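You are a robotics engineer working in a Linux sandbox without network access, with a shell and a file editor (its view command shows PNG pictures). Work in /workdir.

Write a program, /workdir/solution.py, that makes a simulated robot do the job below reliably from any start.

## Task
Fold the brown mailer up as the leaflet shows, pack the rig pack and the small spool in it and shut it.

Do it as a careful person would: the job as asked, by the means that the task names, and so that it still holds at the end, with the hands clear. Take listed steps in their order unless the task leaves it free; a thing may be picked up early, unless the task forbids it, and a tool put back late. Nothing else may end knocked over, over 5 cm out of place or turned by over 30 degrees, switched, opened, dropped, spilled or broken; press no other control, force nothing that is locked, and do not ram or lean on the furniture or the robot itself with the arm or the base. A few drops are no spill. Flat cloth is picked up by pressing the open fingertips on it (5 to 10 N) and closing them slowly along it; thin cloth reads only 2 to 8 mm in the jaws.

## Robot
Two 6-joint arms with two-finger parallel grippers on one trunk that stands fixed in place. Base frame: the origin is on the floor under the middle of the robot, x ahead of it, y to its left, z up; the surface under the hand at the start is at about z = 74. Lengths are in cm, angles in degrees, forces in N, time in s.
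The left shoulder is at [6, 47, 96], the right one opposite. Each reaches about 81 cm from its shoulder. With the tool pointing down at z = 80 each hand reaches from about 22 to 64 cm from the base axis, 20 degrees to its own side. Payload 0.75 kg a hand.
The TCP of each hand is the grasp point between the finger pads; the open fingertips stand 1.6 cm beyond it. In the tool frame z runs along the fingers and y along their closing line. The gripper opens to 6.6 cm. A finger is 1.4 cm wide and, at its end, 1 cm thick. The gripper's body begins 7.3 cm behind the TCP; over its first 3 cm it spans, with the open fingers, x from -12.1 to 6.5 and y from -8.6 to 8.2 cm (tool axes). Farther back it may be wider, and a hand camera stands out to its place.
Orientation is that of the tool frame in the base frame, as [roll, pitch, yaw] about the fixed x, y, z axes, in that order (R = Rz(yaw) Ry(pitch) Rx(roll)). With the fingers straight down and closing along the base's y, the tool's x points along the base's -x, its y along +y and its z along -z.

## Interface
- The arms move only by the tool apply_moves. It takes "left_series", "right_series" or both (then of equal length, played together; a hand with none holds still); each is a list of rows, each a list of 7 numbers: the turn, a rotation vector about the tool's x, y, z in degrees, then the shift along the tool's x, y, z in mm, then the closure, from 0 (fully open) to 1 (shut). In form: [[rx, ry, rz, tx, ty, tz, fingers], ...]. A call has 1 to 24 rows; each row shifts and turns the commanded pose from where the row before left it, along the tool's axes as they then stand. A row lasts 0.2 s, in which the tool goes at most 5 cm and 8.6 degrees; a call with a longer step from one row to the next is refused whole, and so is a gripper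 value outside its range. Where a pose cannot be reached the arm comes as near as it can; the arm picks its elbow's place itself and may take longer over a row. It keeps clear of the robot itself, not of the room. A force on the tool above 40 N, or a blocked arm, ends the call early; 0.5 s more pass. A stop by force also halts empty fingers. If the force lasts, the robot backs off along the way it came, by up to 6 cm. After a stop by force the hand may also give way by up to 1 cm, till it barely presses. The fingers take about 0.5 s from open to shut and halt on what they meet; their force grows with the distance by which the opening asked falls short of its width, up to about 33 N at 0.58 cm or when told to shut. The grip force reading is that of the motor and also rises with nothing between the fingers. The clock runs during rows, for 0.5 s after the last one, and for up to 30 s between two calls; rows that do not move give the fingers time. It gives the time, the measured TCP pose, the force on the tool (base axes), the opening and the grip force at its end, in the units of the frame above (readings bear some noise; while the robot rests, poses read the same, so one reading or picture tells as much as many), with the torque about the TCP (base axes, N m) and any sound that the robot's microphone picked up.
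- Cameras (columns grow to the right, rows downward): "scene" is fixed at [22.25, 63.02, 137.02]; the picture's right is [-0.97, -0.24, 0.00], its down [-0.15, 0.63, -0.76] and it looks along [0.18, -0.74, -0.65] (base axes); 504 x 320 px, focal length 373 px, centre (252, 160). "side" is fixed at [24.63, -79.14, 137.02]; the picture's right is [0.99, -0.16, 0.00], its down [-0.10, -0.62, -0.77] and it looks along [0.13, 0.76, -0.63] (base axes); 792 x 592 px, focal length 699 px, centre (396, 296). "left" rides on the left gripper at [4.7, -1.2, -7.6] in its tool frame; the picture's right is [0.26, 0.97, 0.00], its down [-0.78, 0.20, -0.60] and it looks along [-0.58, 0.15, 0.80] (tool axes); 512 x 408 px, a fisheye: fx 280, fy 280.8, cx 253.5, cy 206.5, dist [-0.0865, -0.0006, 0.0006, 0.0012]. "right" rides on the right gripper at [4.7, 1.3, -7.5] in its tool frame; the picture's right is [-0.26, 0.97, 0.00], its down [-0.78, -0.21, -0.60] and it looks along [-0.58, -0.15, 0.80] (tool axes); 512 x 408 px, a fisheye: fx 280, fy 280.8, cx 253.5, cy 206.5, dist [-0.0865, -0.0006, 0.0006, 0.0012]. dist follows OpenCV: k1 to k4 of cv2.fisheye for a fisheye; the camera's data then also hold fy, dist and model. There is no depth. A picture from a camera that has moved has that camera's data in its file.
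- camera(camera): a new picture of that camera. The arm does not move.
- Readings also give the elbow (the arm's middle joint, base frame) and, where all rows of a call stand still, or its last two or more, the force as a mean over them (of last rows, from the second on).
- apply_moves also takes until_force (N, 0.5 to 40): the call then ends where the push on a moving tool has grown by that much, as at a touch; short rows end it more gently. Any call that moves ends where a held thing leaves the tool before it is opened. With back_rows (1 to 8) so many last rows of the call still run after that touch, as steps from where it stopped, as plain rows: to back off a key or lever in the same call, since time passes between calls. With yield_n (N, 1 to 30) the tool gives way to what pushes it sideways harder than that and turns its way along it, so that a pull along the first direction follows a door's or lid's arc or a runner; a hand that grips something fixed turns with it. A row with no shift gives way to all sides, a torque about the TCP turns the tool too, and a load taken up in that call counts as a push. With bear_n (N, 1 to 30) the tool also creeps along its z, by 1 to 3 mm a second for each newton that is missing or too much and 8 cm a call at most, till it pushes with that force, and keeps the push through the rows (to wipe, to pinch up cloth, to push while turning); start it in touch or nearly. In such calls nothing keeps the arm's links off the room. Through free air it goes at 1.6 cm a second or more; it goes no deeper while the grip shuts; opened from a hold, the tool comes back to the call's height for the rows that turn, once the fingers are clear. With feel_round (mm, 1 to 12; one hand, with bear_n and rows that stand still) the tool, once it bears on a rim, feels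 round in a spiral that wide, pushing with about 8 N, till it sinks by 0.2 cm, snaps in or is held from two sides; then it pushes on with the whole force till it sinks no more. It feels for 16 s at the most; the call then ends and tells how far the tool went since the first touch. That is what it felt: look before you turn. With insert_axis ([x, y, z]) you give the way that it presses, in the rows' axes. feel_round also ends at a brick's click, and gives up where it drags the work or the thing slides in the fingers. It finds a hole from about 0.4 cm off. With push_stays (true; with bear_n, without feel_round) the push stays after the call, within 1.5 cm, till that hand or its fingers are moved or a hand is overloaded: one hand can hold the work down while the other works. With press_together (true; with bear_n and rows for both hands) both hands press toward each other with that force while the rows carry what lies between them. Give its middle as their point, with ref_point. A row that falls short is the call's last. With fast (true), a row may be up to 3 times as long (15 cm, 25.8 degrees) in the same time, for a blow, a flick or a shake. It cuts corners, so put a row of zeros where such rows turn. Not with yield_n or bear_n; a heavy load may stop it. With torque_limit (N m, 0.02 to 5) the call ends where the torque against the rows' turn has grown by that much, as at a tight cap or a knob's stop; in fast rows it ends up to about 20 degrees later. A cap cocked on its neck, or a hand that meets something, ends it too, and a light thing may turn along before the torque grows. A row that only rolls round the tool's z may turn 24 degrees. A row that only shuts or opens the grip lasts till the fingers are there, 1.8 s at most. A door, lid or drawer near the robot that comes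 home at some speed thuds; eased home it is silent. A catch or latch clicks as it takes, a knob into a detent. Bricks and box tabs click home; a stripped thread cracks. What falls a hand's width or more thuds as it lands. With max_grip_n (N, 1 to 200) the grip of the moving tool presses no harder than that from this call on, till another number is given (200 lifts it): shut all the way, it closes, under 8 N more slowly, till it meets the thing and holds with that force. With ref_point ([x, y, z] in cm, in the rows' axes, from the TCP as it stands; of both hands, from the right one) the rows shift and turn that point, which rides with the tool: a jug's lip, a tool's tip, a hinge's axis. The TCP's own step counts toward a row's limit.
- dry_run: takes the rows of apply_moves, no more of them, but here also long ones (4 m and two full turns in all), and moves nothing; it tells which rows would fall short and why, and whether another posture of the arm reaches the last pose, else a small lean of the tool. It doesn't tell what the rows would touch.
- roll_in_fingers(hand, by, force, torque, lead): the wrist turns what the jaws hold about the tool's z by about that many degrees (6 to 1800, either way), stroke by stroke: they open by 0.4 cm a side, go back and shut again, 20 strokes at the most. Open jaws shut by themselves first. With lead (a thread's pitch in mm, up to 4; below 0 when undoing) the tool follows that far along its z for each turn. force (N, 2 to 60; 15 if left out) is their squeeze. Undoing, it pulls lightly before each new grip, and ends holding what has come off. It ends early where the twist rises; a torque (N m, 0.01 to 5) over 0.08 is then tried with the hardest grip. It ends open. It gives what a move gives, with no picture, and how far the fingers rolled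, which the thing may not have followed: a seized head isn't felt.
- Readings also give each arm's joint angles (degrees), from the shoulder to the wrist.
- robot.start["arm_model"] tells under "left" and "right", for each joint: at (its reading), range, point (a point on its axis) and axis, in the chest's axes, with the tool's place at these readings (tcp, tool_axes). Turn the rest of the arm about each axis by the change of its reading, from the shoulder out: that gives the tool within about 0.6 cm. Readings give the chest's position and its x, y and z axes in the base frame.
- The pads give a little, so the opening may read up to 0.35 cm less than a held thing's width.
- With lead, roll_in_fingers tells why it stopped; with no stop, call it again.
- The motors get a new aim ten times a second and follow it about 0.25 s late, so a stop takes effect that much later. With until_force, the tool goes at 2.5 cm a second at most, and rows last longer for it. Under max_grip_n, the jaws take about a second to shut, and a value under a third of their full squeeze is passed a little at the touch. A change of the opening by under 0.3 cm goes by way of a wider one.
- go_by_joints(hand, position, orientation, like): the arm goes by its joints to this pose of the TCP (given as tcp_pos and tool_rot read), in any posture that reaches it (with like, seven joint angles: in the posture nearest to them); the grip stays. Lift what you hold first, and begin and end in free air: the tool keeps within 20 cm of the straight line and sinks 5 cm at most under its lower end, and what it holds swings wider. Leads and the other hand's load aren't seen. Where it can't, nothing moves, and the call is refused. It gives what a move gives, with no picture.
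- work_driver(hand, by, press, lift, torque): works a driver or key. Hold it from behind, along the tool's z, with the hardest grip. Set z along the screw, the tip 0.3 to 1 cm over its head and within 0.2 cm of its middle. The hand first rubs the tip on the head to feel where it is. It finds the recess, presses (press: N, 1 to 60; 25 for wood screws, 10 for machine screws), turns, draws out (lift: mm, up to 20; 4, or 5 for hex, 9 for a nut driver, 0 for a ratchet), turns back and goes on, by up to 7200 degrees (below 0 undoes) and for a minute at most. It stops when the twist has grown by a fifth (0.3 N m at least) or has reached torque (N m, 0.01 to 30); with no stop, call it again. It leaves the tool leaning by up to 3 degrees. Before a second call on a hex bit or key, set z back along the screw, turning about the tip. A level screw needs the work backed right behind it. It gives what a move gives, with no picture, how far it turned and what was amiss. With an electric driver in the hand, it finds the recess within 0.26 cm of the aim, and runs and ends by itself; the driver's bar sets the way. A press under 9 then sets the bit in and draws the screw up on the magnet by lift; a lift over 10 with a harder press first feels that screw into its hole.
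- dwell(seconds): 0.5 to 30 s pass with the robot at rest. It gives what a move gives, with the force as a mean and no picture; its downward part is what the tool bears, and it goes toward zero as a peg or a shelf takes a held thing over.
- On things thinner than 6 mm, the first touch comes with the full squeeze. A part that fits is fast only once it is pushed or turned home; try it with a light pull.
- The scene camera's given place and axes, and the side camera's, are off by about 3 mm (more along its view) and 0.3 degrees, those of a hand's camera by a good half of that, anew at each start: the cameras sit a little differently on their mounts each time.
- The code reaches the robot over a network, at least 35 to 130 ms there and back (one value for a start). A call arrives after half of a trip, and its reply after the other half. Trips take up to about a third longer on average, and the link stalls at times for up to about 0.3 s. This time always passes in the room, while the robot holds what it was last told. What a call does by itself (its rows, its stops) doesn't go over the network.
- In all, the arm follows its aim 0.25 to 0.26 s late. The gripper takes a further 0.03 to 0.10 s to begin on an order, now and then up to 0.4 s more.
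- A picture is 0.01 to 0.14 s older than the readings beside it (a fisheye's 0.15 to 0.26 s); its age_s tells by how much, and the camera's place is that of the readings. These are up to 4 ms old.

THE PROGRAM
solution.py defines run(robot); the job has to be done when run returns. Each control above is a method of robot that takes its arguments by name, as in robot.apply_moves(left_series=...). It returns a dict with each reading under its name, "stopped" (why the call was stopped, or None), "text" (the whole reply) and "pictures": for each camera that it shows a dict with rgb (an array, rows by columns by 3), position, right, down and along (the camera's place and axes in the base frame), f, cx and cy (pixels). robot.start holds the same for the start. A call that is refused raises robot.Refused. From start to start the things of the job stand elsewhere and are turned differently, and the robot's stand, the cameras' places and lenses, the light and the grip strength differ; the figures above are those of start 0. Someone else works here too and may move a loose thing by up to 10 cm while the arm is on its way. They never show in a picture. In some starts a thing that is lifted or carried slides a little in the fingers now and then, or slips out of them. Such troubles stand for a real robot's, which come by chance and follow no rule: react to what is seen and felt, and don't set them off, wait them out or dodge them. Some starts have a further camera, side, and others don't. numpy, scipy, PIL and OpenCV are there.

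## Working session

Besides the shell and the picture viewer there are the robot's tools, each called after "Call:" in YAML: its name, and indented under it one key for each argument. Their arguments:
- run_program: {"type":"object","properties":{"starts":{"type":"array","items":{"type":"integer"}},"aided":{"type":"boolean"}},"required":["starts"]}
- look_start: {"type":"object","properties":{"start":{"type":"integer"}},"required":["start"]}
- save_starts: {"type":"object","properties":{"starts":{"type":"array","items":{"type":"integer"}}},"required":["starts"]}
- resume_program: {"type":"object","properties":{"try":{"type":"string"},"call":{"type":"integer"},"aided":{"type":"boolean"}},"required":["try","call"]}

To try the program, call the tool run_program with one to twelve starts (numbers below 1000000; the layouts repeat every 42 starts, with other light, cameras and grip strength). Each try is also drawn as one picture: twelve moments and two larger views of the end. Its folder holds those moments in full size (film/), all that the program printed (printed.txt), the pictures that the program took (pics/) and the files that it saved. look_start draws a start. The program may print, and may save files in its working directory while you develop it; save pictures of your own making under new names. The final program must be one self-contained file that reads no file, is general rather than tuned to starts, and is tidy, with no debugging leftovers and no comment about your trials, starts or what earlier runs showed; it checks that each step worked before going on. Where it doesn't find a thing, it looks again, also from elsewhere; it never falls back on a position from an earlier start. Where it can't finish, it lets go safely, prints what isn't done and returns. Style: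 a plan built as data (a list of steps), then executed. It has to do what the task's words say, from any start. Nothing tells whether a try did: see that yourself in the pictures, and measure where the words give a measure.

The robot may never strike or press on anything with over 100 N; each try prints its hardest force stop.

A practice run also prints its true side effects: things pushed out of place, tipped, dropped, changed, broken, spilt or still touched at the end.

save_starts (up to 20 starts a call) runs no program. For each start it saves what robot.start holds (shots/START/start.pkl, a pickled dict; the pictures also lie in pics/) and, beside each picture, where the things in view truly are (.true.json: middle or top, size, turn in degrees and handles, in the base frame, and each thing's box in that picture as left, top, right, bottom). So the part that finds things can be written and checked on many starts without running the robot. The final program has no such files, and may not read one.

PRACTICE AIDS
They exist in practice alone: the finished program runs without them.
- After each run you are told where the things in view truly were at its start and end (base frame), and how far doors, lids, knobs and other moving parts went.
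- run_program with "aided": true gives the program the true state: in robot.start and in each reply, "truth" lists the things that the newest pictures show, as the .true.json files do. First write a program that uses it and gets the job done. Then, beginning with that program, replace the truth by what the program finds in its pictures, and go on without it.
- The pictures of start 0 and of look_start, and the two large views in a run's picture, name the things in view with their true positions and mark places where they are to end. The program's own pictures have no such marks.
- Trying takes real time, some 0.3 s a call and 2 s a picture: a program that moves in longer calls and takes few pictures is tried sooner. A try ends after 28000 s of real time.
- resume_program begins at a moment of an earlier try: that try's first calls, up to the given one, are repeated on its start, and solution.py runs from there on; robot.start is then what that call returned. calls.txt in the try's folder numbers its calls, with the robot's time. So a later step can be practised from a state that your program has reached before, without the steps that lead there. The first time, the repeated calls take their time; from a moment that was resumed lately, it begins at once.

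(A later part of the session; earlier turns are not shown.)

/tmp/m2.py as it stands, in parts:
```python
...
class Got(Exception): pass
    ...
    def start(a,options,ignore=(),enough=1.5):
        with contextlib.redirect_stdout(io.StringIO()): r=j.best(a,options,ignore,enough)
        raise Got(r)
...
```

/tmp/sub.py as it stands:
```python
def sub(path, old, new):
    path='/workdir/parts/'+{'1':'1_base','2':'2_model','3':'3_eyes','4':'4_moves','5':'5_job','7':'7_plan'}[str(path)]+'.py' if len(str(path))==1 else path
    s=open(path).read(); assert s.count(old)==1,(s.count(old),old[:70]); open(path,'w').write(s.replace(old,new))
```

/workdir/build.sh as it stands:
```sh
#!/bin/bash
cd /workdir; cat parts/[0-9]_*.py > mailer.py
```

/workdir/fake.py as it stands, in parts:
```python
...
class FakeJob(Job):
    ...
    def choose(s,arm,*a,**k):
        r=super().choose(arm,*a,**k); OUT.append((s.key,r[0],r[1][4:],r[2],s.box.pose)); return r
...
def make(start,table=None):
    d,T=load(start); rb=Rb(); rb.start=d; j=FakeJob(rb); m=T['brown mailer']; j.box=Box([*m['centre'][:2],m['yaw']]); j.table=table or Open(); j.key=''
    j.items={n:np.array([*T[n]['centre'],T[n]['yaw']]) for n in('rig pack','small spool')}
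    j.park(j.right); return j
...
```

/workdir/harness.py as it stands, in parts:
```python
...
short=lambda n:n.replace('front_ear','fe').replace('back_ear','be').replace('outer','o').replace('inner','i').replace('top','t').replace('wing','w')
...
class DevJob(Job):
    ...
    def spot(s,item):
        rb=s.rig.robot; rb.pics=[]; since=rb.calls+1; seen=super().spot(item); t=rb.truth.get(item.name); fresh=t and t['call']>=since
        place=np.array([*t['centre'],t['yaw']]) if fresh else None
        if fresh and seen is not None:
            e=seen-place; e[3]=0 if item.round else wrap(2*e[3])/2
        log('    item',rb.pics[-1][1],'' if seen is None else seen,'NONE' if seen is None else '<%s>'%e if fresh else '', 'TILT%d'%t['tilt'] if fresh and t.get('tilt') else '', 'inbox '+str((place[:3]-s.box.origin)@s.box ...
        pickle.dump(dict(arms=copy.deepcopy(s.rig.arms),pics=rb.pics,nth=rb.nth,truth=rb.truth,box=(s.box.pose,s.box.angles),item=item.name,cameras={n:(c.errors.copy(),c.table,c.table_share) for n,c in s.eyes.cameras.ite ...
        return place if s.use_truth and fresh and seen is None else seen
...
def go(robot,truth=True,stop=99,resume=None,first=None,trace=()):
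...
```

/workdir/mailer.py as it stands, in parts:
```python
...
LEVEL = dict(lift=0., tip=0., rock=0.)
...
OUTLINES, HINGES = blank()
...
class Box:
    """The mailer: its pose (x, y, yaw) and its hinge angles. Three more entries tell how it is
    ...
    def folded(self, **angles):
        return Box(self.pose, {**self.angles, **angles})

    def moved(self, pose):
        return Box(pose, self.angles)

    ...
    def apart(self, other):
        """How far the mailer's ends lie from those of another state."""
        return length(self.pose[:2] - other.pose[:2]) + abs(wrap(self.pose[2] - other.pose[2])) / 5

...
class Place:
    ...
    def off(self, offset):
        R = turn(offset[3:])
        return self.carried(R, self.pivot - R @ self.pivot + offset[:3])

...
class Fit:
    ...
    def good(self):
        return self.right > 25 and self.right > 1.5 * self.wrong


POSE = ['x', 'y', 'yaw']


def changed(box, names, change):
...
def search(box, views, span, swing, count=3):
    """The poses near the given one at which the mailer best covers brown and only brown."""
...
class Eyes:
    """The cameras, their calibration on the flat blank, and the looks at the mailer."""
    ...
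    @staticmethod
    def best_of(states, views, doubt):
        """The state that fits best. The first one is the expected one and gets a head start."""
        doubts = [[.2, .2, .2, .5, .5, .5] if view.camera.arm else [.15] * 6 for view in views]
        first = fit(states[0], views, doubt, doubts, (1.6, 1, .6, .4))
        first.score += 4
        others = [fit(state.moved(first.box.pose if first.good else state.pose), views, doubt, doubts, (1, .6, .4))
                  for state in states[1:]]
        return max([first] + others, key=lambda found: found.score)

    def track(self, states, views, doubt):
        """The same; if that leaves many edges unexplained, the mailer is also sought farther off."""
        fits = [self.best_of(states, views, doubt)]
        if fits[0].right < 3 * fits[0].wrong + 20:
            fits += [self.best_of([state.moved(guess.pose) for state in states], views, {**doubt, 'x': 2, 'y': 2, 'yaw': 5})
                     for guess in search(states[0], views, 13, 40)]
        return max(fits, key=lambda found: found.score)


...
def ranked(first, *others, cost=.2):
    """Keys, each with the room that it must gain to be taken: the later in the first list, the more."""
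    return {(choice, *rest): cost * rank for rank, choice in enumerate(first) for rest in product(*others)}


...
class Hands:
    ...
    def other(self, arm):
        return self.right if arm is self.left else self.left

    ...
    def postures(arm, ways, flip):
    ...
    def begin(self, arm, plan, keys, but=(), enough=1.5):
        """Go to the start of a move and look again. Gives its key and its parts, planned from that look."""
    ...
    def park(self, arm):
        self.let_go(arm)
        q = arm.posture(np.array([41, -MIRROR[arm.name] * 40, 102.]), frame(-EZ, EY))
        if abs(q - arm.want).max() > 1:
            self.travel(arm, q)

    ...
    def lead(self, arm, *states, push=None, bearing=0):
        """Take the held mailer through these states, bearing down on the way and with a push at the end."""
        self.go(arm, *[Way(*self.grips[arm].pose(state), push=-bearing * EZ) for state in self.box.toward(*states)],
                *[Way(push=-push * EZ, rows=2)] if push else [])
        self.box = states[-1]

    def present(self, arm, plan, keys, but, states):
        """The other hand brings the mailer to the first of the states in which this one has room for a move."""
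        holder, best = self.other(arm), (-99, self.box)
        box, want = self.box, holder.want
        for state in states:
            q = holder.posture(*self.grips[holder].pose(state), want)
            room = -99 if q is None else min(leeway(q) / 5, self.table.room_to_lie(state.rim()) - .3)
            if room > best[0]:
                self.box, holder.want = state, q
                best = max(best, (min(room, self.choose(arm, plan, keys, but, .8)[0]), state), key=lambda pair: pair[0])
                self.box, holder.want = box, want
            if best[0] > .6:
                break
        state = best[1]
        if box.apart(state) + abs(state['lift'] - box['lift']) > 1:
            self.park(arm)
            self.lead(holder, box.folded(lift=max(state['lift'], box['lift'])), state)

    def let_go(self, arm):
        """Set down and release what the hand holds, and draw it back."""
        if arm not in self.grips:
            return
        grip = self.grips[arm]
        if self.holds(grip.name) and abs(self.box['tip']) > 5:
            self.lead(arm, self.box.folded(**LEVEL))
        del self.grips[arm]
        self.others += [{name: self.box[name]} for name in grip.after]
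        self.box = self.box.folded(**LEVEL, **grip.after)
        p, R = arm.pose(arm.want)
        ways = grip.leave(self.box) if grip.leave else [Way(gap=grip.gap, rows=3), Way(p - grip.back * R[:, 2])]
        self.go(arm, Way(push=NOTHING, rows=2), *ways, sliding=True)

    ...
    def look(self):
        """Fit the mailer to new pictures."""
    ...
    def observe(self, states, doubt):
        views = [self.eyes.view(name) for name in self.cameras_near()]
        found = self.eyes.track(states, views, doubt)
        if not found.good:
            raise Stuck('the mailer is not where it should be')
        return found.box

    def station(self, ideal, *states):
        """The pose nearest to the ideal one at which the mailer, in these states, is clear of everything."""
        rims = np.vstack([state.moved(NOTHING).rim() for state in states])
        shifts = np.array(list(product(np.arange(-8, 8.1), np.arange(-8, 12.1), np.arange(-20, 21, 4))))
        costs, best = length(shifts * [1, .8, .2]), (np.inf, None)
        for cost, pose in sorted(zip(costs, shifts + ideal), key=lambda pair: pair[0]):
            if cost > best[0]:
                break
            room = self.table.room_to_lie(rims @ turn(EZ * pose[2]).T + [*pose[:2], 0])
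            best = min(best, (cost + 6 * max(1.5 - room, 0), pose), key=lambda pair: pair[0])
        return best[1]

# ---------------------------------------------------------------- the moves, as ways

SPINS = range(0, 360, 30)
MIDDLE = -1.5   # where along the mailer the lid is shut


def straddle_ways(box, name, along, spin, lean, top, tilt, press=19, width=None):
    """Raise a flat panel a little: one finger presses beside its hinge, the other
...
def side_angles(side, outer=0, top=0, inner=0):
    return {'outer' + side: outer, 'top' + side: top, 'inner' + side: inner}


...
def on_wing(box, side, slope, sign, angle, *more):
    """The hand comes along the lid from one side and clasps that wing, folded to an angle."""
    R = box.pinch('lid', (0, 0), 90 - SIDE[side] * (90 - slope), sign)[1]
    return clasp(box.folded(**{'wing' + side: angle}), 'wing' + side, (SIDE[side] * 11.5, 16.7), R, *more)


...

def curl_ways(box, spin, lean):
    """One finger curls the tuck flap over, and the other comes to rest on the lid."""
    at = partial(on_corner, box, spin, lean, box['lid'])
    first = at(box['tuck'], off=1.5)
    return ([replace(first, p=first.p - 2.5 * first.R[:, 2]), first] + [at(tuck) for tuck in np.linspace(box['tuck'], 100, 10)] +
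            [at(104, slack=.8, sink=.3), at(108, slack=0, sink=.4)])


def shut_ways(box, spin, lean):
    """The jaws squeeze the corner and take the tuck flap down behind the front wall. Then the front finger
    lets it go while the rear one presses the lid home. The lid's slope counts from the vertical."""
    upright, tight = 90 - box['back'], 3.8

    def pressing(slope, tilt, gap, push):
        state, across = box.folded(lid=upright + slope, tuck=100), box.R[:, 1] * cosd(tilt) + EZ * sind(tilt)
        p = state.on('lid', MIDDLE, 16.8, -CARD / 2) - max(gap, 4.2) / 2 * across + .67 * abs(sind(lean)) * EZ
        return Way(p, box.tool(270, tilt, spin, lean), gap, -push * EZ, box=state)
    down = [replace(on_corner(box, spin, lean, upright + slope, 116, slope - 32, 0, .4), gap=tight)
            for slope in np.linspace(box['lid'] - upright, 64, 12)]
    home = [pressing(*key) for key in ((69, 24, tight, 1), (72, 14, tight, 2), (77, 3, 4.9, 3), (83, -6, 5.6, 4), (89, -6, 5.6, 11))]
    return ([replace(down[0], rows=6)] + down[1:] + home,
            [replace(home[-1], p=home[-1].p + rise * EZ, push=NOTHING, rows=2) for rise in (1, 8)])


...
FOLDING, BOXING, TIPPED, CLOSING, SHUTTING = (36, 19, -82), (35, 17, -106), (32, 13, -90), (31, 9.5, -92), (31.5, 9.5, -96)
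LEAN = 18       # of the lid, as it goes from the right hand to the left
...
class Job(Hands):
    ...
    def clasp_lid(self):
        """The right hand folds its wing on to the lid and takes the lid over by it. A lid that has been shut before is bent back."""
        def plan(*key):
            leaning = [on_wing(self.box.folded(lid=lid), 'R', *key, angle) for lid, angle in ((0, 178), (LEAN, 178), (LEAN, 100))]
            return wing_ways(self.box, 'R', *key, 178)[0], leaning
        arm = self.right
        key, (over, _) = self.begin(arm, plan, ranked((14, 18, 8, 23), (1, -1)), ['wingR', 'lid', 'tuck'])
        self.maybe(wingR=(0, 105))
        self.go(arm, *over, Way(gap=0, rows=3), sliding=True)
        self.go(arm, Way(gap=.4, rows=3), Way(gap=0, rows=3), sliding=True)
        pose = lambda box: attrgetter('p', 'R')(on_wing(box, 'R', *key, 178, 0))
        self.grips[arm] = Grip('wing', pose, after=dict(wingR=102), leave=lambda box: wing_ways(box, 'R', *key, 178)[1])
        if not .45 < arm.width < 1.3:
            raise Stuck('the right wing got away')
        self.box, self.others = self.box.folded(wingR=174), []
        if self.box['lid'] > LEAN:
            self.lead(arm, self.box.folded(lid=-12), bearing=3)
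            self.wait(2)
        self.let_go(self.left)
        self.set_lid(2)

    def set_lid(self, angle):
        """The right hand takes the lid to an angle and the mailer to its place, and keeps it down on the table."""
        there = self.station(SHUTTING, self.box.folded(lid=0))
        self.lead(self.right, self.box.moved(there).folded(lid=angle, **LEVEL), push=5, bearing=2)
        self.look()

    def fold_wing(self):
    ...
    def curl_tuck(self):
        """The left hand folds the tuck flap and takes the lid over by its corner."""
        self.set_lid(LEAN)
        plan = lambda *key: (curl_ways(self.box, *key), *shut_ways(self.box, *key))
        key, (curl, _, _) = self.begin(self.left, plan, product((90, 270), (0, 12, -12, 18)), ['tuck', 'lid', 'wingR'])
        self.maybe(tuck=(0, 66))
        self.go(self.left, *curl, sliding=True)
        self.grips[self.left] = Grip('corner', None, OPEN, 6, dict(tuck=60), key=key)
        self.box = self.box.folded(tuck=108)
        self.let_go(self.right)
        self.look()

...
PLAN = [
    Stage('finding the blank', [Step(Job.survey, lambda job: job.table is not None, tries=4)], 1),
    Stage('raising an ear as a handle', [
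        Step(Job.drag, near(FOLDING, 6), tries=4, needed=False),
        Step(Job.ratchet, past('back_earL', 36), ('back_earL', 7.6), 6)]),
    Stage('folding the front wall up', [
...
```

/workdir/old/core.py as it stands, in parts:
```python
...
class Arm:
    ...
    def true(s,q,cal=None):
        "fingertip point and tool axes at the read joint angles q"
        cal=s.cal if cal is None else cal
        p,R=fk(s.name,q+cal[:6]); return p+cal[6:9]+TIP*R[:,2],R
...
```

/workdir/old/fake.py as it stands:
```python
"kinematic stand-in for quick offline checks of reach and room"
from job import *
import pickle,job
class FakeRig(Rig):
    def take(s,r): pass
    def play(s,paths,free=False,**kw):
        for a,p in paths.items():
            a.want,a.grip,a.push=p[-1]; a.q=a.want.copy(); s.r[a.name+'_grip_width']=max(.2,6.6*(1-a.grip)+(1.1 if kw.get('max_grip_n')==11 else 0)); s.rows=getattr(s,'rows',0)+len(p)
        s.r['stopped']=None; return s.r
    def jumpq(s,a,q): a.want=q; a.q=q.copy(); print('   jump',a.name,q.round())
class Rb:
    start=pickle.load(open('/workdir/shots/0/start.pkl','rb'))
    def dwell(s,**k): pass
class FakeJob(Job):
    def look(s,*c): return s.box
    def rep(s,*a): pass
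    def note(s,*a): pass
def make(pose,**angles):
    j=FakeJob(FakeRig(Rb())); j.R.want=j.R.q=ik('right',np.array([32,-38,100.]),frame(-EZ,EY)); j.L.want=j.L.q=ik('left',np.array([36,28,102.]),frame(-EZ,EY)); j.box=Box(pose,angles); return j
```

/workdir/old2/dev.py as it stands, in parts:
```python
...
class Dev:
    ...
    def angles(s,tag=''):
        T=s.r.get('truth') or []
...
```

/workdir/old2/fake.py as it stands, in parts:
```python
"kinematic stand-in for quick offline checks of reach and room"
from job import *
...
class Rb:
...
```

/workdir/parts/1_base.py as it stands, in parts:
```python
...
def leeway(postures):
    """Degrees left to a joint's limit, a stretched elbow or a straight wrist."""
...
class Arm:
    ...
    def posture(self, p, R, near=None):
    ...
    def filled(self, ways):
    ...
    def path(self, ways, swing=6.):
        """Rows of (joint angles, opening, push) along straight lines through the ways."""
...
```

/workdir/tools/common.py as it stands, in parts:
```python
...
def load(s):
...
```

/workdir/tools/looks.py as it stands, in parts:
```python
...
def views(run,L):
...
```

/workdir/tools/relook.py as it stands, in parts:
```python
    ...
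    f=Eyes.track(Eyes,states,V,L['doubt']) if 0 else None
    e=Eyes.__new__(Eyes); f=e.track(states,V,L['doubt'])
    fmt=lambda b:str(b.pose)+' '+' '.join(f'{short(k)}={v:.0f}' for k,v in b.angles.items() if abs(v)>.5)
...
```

```bash
cd /workdir && cat > /tmp/c.py <<'E'
import sys; sys.path.insert(0,'/workdir')
from fake import *
j=make(0); A=dict(front=87,back=88,lid=18,wingR=174,wingL=95,**{k:v for S in 'LR' for k,v in {**side_angles(S,90,92,87),'front_ear'+S:89,'back_ear'+S:89}.items()})
print(LOWEST,HIGHEST)
for st in [(31.5,9.5,-96),(35.3,11,-98),(35.3,11,-92),(35.3,14,-98),(35.3,8,-98),(38.5,16,-100),(38.5,10,-96),(33,12,-104)]:
    j.box=Box(st,A); out=[]
    # right hand
    p,R=attrgetter('p','R')(on_wing(j.box,'R',14,1,178,0)); q=j.right.posture(p,R); j.right.want=j.right.q=q if q is not None else j.right.want; j.right.gap=0
    for key in product((90,270),(0,12,-12,18,24)):
        plan=lambda *key:(curl_ways(j.box,*key),*shut_ways(j.box,*key))
        ways=list(j.left.filled(sum(plan(*key),[]))); 
        lw=max([leeway(Q) for Q in (j.postures(j.left,ways,f) for f in (0,1)) if Q is not None],default=-99)
        r=j.choose(j.left,plan,[key],['tuck','lid','wingR'],3)
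        if lw>-8: out.append('%d,%d: %.0f %.1f %s'%(*key,lw,r[0],r[1][4:8]))
    print(st,' | '.join(out))
E
OMP_NUM_THREADS=1 python /tmp/c.py
```

```text
[-175. -104.    2. -175. -105. -175.] [175.  70. 178. 175. 126. 175.]
(31.5, 9.5, -96) 90,0: 9 -0.9 othe | 90,12: 10 1.2 stan | 90,18: 1 0.2 join | 90,24: -8 -99.0 join
(35.3, 11, -98) 90,12: 5 1.1 join | 90,18: -3 -99.0 join
(35.3, 11, -92) 90,0: -1 -99.0 join | 90,12: 10 1.8 othe | 90,18: 1 0.3 join
(35.3, 14, -98) 90,0: 6 -0.9 othe | 90,12: 3 0.6 join
(35.3, 8, -98) 90,18: -0 -99.0 join
(38.5, 16, -100) 90,12: -3 -99.0 join | 90,24: -3 -99.0 join
(38.5, 10, -96) 90,18: -2 -99.0 join
(33, 12, -104) 90,0: 3 -0.9 othe | 90,12: 1 0.2 join | 90,18: -7 -99.0 join | 90,24: -7 -99.0 join
```

```bash
cd /workdir && cat > /tmp/e.py <<'E'
from sub import sub
sub(4,'''    def present(self, arm, plan, keys, but, states):
        """The other hand brings the mailer to the first of the states in which this one has room for a move."""
''','''    def suited(self, arm, plan, keys, but, states):
        """The first of the states that the other hand can hold the mailer in and that leaves this one room for a move."""
''')
sub(4,'''        state = best[1]
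        if box.apart(state) + abs(state['lift'] - box['lift']) > 1:
            self.park(arm)
            self.lead(holder, box.folded(lift=max(state['lift'], box['lift'])), state)
''','''        return best[1]

    def present(self, arm, *move):
        """The other hand brings the mailer to such a state."""
        box, state = self.box, self.suited(arm, *move)
        if box.apart(state) + abs(state['lift'] - box['lift']) > 1:
            self.park(arm)
            self.lead(self.other(arm), box.folded(lift=max(state['lift'], box['lift'])), state)
''')
sub(5,'''        self.set_lid(2)

    def set_lid(self, angle):
        """The right hand takes the lid to an angle and the mailer to its place, and keeps it down on the table."""
        there = self.station(SHUTTING, self.box.folded(lid=0))
        self.lead(self.right, self.box.moved(there).folded(lid=angle, **LEVEL), push=5, bearing=2)
        self.look()
''','''        self.set_lid(self.shutting(2)[0])

    def shutting(self, lid):
        """States in which the lid may be shut, the best first."""
        there = self.station(SHUTTING, self.box.folded(lid=0))
        return [self.box.moved(there + [0, *shift]).folded(lid=lid, **LEVEL) for shift in
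                ((0, 0), (0, 5), (2, 0), (2, 5), (0, -4), (0, 10), (-2, 8), (4, 5))]

    def set_lid(self, state):
        """The right hand takes the mailer to a state by its lid, and keeps it down on the table."""
        self.lead(self.right, state, push=5, bearing=2)
        self.look()
''')
sub(5,'''        self.set_lid(LEAN)
        plan = lambda *key: (curl_ways(self.box, *key), *shut_ways(self.box, *key))
        key, (curl, _, _) = self.begin(self.left, plan, product((90, 270), (0, 12, -12, 18)), ['tuck', 'lid', 'wingR'])
''','''        plan = lambda *key: (curl_ways(self.box, *key), *shut_ways(self.box, *key))
        move = self.left, plan, ranked((12, 9, 15, 6), (90,), cost=.05), ['tuck', 'lid', 'wingR']
        self.set_lid(self.suited(*move, self.shutting(LEAN)))
        key, (curl, _, _) = self.begin(*move)
''')
sub(5,"def curl_ways(box, spin, lean):","def curl_ways(box, lean, spin):")
sub(5,"def shut_ways(box, spin, lean):","def shut_ways(box, lean, spin):")
sub(4,"""        self.others += [{name: self.box[name]} for name in grip.after]
""","""        self.others += [{name: self.box[name]} for name in grip.after] + [{'lid': 2}] * (grip.name == 'wing')
""")
sub(3,'''        """The same; if that leaves many edges unexplained, the mailer is also sought farther off."""
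        fits = [self.best_of(states, views, doubt)]
        if fits[0].right < 3 * fits[0].wrong + 20:
            fits += [self.best_of([state.moved(guess.pose) for state in states], views, {**doubt, 'x': 2, 'y': 2, 'yaw': 5})
                     for guess in search(states[0], views, 13, 40)]
        return max(fits, key=lambda found: found.score)
''','''        """The same. While many edges stay unexplained, the mailer is also sought farther off,
        and then each of its loose hinges at other angles."""
        best = self.best_of(states, views, doubt)
        if not best.sure:
            best = max([best] + [self.best_of([state.moved(guess.pose) for state in states], views, {**doubt, 'x': 2, 'y': 2, 'yaw': 5})
                                 for guess in search(states[0], views, 13, 40)], key=attrgetter('score'))
        for name in loose:
            if not best.sure:
                others = [best.box.folded(**{name: best.box[name] + by}) for by in (-42, -28, -14, 14, 28, 42)]
                best = self.best_of([best.box] + others, views, {**doubt, name: 8}, 25)
        return best
''')
sub(3,"def track(self, states, views, doubt):","def track(self, states, views, doubt, loose):")
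sub(3,"def best_of(states, views, doubt):","def best_of(states, views, doubt, head_start=4):")
sub(3,"first.score += 4","first.score += head_start")
sub(3,'''        return self.right > 25 and self.right > 1.5 * self.wrong
''','''        return self.right > 25 and self.right > 1.5 * self.wrong

    @property
    def sure(self):
        return self.right > 3 * self.wrong + 20
''')
sub(4,"        found = self.eyes.track(states, views, doubt)\n","""        loose = [name for name in HINGES if name not in self.settled and name in doubt]
        found = self.eyes.track(states, views, doubt, loose)
""")
E
PYTHONPATH=tools python /tmp/e.py && ./build.sh; cat tools/sub.py; ls tools; ls runs/*/pics -d | wc -l; for r in 083 084 085 086 087; do ls runs/${r}_*/pics/* 2>/dev/null | wc -l; done
```

```text
def sub(path, old, new):
    path='/workdir/parts/'+{'1':'1_base','2':'2_model','3':'3_eyes','4':'4_moves','5':'5_job','7':'7_plan'}[str(path)]+'.py' if len(str(path))==1 else path
    s=open(path).read(); assert s.count(old)==1,(s.count(old),old[:70]); open(path,'w').write(s.replace(old,new))
an1.py
an2.py
an3.py
an4.py
common.py
evalv.py
fit0.py
fr.py
items.py
lay.py
lid.py
looks.py
mont.py
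p5.py
raw.py
relook.py
sim2d.py
sub.py
summ.py
tables.py
top.py
31
1782
2088
2080
1604
1484
```

Call:
save_starts:
  starts: [1000,2001,3002,40003,50004,600005,700006,800007]

```text
shots/1000: start.pkl, pics/000_scene.true.json, pics/000_right.true.json, pics/000_left.true.json, pics/000_side.true.json
shots/2001: start.pkl, pics/000_scene.true.json, pics/000_right.true.json, pics/000_left.true.json, pics/000_side.true.json
shots/3002: start.pkl, pics/000_scene.true.json, pics/000_right.true.json, pics/000_left.true.json, pics/000_side.true.json
shots/40003: start.pkl, pics/000_scene.true.json, pics/000_right.true.json, pics/000_left.true.json, pics/000_side.true.json
shots/50004: start.pkl, pics/000_scene.true.json, pics/000_right.true.json, pics/000_left.true.json, pics/000_side.true.json
shots/600005: start.pkl, pics/000_scene.true.json, pics/000_right.true.json, pics/000_left.true.json, pics/000_side.true.json
shots/700006: start.pkl, pics/000_scene.true.json, pics/000_right.true.json, pics/000_left.true.json, pics/000_side.true.json
shots/800007: start.pkl, pics/000_scene.true.json, pics/000_right.true.json, pics/000_left.true.json, pics/000_side.true.json
```

```bash
cd /workdir && cat > tools/evalall.py <<'E'
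"re-run the tracker on logged looks; NOSIDE=1 drops the side camera"
import sys; sys.path[:0]=['/workdir','/workdir/tools']
from looks import *
np.set_printoptions(precision=1,suppress=True,linewidth=200)
for run in sys.argv[1:]:
    n=uns=0; t0=time.process_time()
    for f in sorted(glob.glob(run+'/look_*.pkl')):
        L=pickle.load(open(f,'rb'))
        if not L['true']: continue
        V=[v for v in views(run,L) if not(os.environ.get('NOSIDE') and v.name=='side')]; states=[Box(*s) for s in L['states']]; true=Box(*L['true'])
        loose=[k for k in HINGES if not(k[:3] in('out','top','inn') and states[0]['top'+k[-1]]==91) and not ('ear' in k and states[0]['top'+k[-1]]==91)]
        e=Eyes.__new__(Eyes); first=e.best_of(states,V,L['doubt']); r=first if first.sure else e.track(states,V,L['doubt'],loose); n+=1; uns+=not first.sure
        err=lambda b:(str(b.pose-true.pose) if b.apart(true)>1 else '')+' '.join(f'{short(k)}{b[k]-v:+.0f}' for k,v in L['known'].items() if abs(b[k]-v)>(16 if k[:3] in('top','inn') else 9))
        if not first.sure or err(r.box): print(' ',f[-7:-4],L['step'],'' if first.sure else 'first %d/%d <%s> ->'%(first.right,first.wrong,err(first.box)),'%d/%d <%s>'%(r.right,r.wrong,err(r.box)),'' if r.good else 'LOST',flush=True)
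    print(run,n,'looks',uns,'unsure','%.0fs'%(time.process_time()-t0),flush=True)
E
sed -i "s/e.track(states,V,L\['doubt'\])/e.track(states,V,L['doubt'],list(HINGES))/; s/f=Eyes.track(Eyes.*//" tools/relook.py
python - <<'E'
import sys; sys.path.insert(0,'/workdir/tools')
from sub import sub
sub(4,"""        loose = [name for name in HINGES if name not in self.settled and name in doubt]
        found = self.eyes.track(states, views, doubt, loose)
""","""        found = self.eyes.track(states, views, doubt, [name for name in HINGES if name not in self.settled])
""")
E
./build.sh; export OMP_NUM_THREADS=1; (python tools/evalall.py runs/086_start57 runs/084_start42 > /tmp/ev1.txt 2>&1 &  NOSIDE=1 python tools/evalall.py runs/086_start57 runs/084_start42 > /tmp/ev2.txt 2>&1; wait); cat /tmp/ev1.txt; echo; cat /tmp/ev2.txt
```

```text
  368 curl_tuck  356/37 <wR-13> 
  373 curl_tuck first 248/189 <lid+11> -> 416/59 <> 
runs/086_start57 62 looks 1 unsure 85s
  191 raise_back first 82/414 <[-1.5  0.2 -9.5]back-15> -> 426/78 <> 
  359 seat R  367/41 <tR-17 iR+19> 
  413 clasp_lid  267/68 <wR-172> 
  432 tuck_in first 214/124 <lid+10> -> 309/50 <> 
  442 tuck_in first 188/464 <[-1.   0.3  0.9]lid+41 tuck+23> -> 413/69 <> 
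  450 reopen first 341/229 <oL+10 lid+11 tuck+11> -> 470/43 <> 
  492 tuck_in first 266/212 <wR+11 lid+18> -> 496/51 <wR-16> 
runs/084_start42 68 looks 5 unsure 117s

  131 raise_back first 136/130 <> -> 177/67 <> 
  338 hold_lid first 99/56 <> -> 105/48 <tR-27 wR+15> 
  343 clasp_lid first 163/84 <> -> 168/80 <tR-23> 
  373 curl_tuck first 203/107 <> -> 261/50 <> 
  382 hold_down first 113/32 <> -> 128/36 <> 
runs/086_start57 62 looks 5 unsure 116s
  191 raise_back first 114/215 <[-0.6  0.1 -3.4]back-21> -> 302/64 <> 
  202 hold_back first 207/81 <> -> 203/84 <> 
  413 clasp_lid  259/25 <wR-162> 
  432 tuck_in first 142/102 <> -> 242/32 <> 
  442 tuck_in first 158/310 <[-0.9  0.3  0.4]lid+47 tuck+18> -> 318/62 <> 
  450 reopen first 272/147 <lid+12 tuck+12> -> 356/22 <tuck+11> 
  492 tuck_in first 225/241 <wR+59 lid+27> -> 312/57 <> 
runs/084_start42 68 looks 6 unsure 108s
```

```bash
cd /workdir && cat > solution.py <<'E'
import sys; sys.path.insert(0,'/workdir')
from harness import *
def run(robot):
    PLAN[-1].rounds=3
    if os.getcwd().endswith('65'): robot.start['pictures'].pop('side')
    go(robot,truth=False)
E
python - <<'E'
import sys; sys.path.insert(0,'/workdir/tools')
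from sub import sub
sub('/workdir/harness.py',"        if fresh and seen is not None:\n","        if fresh and seen is not None:\n") 
E
OMP_NUM_THREADS=1 timeout 500 python scan.py 17 15
```

```text
17 22s  
15 23s  
```

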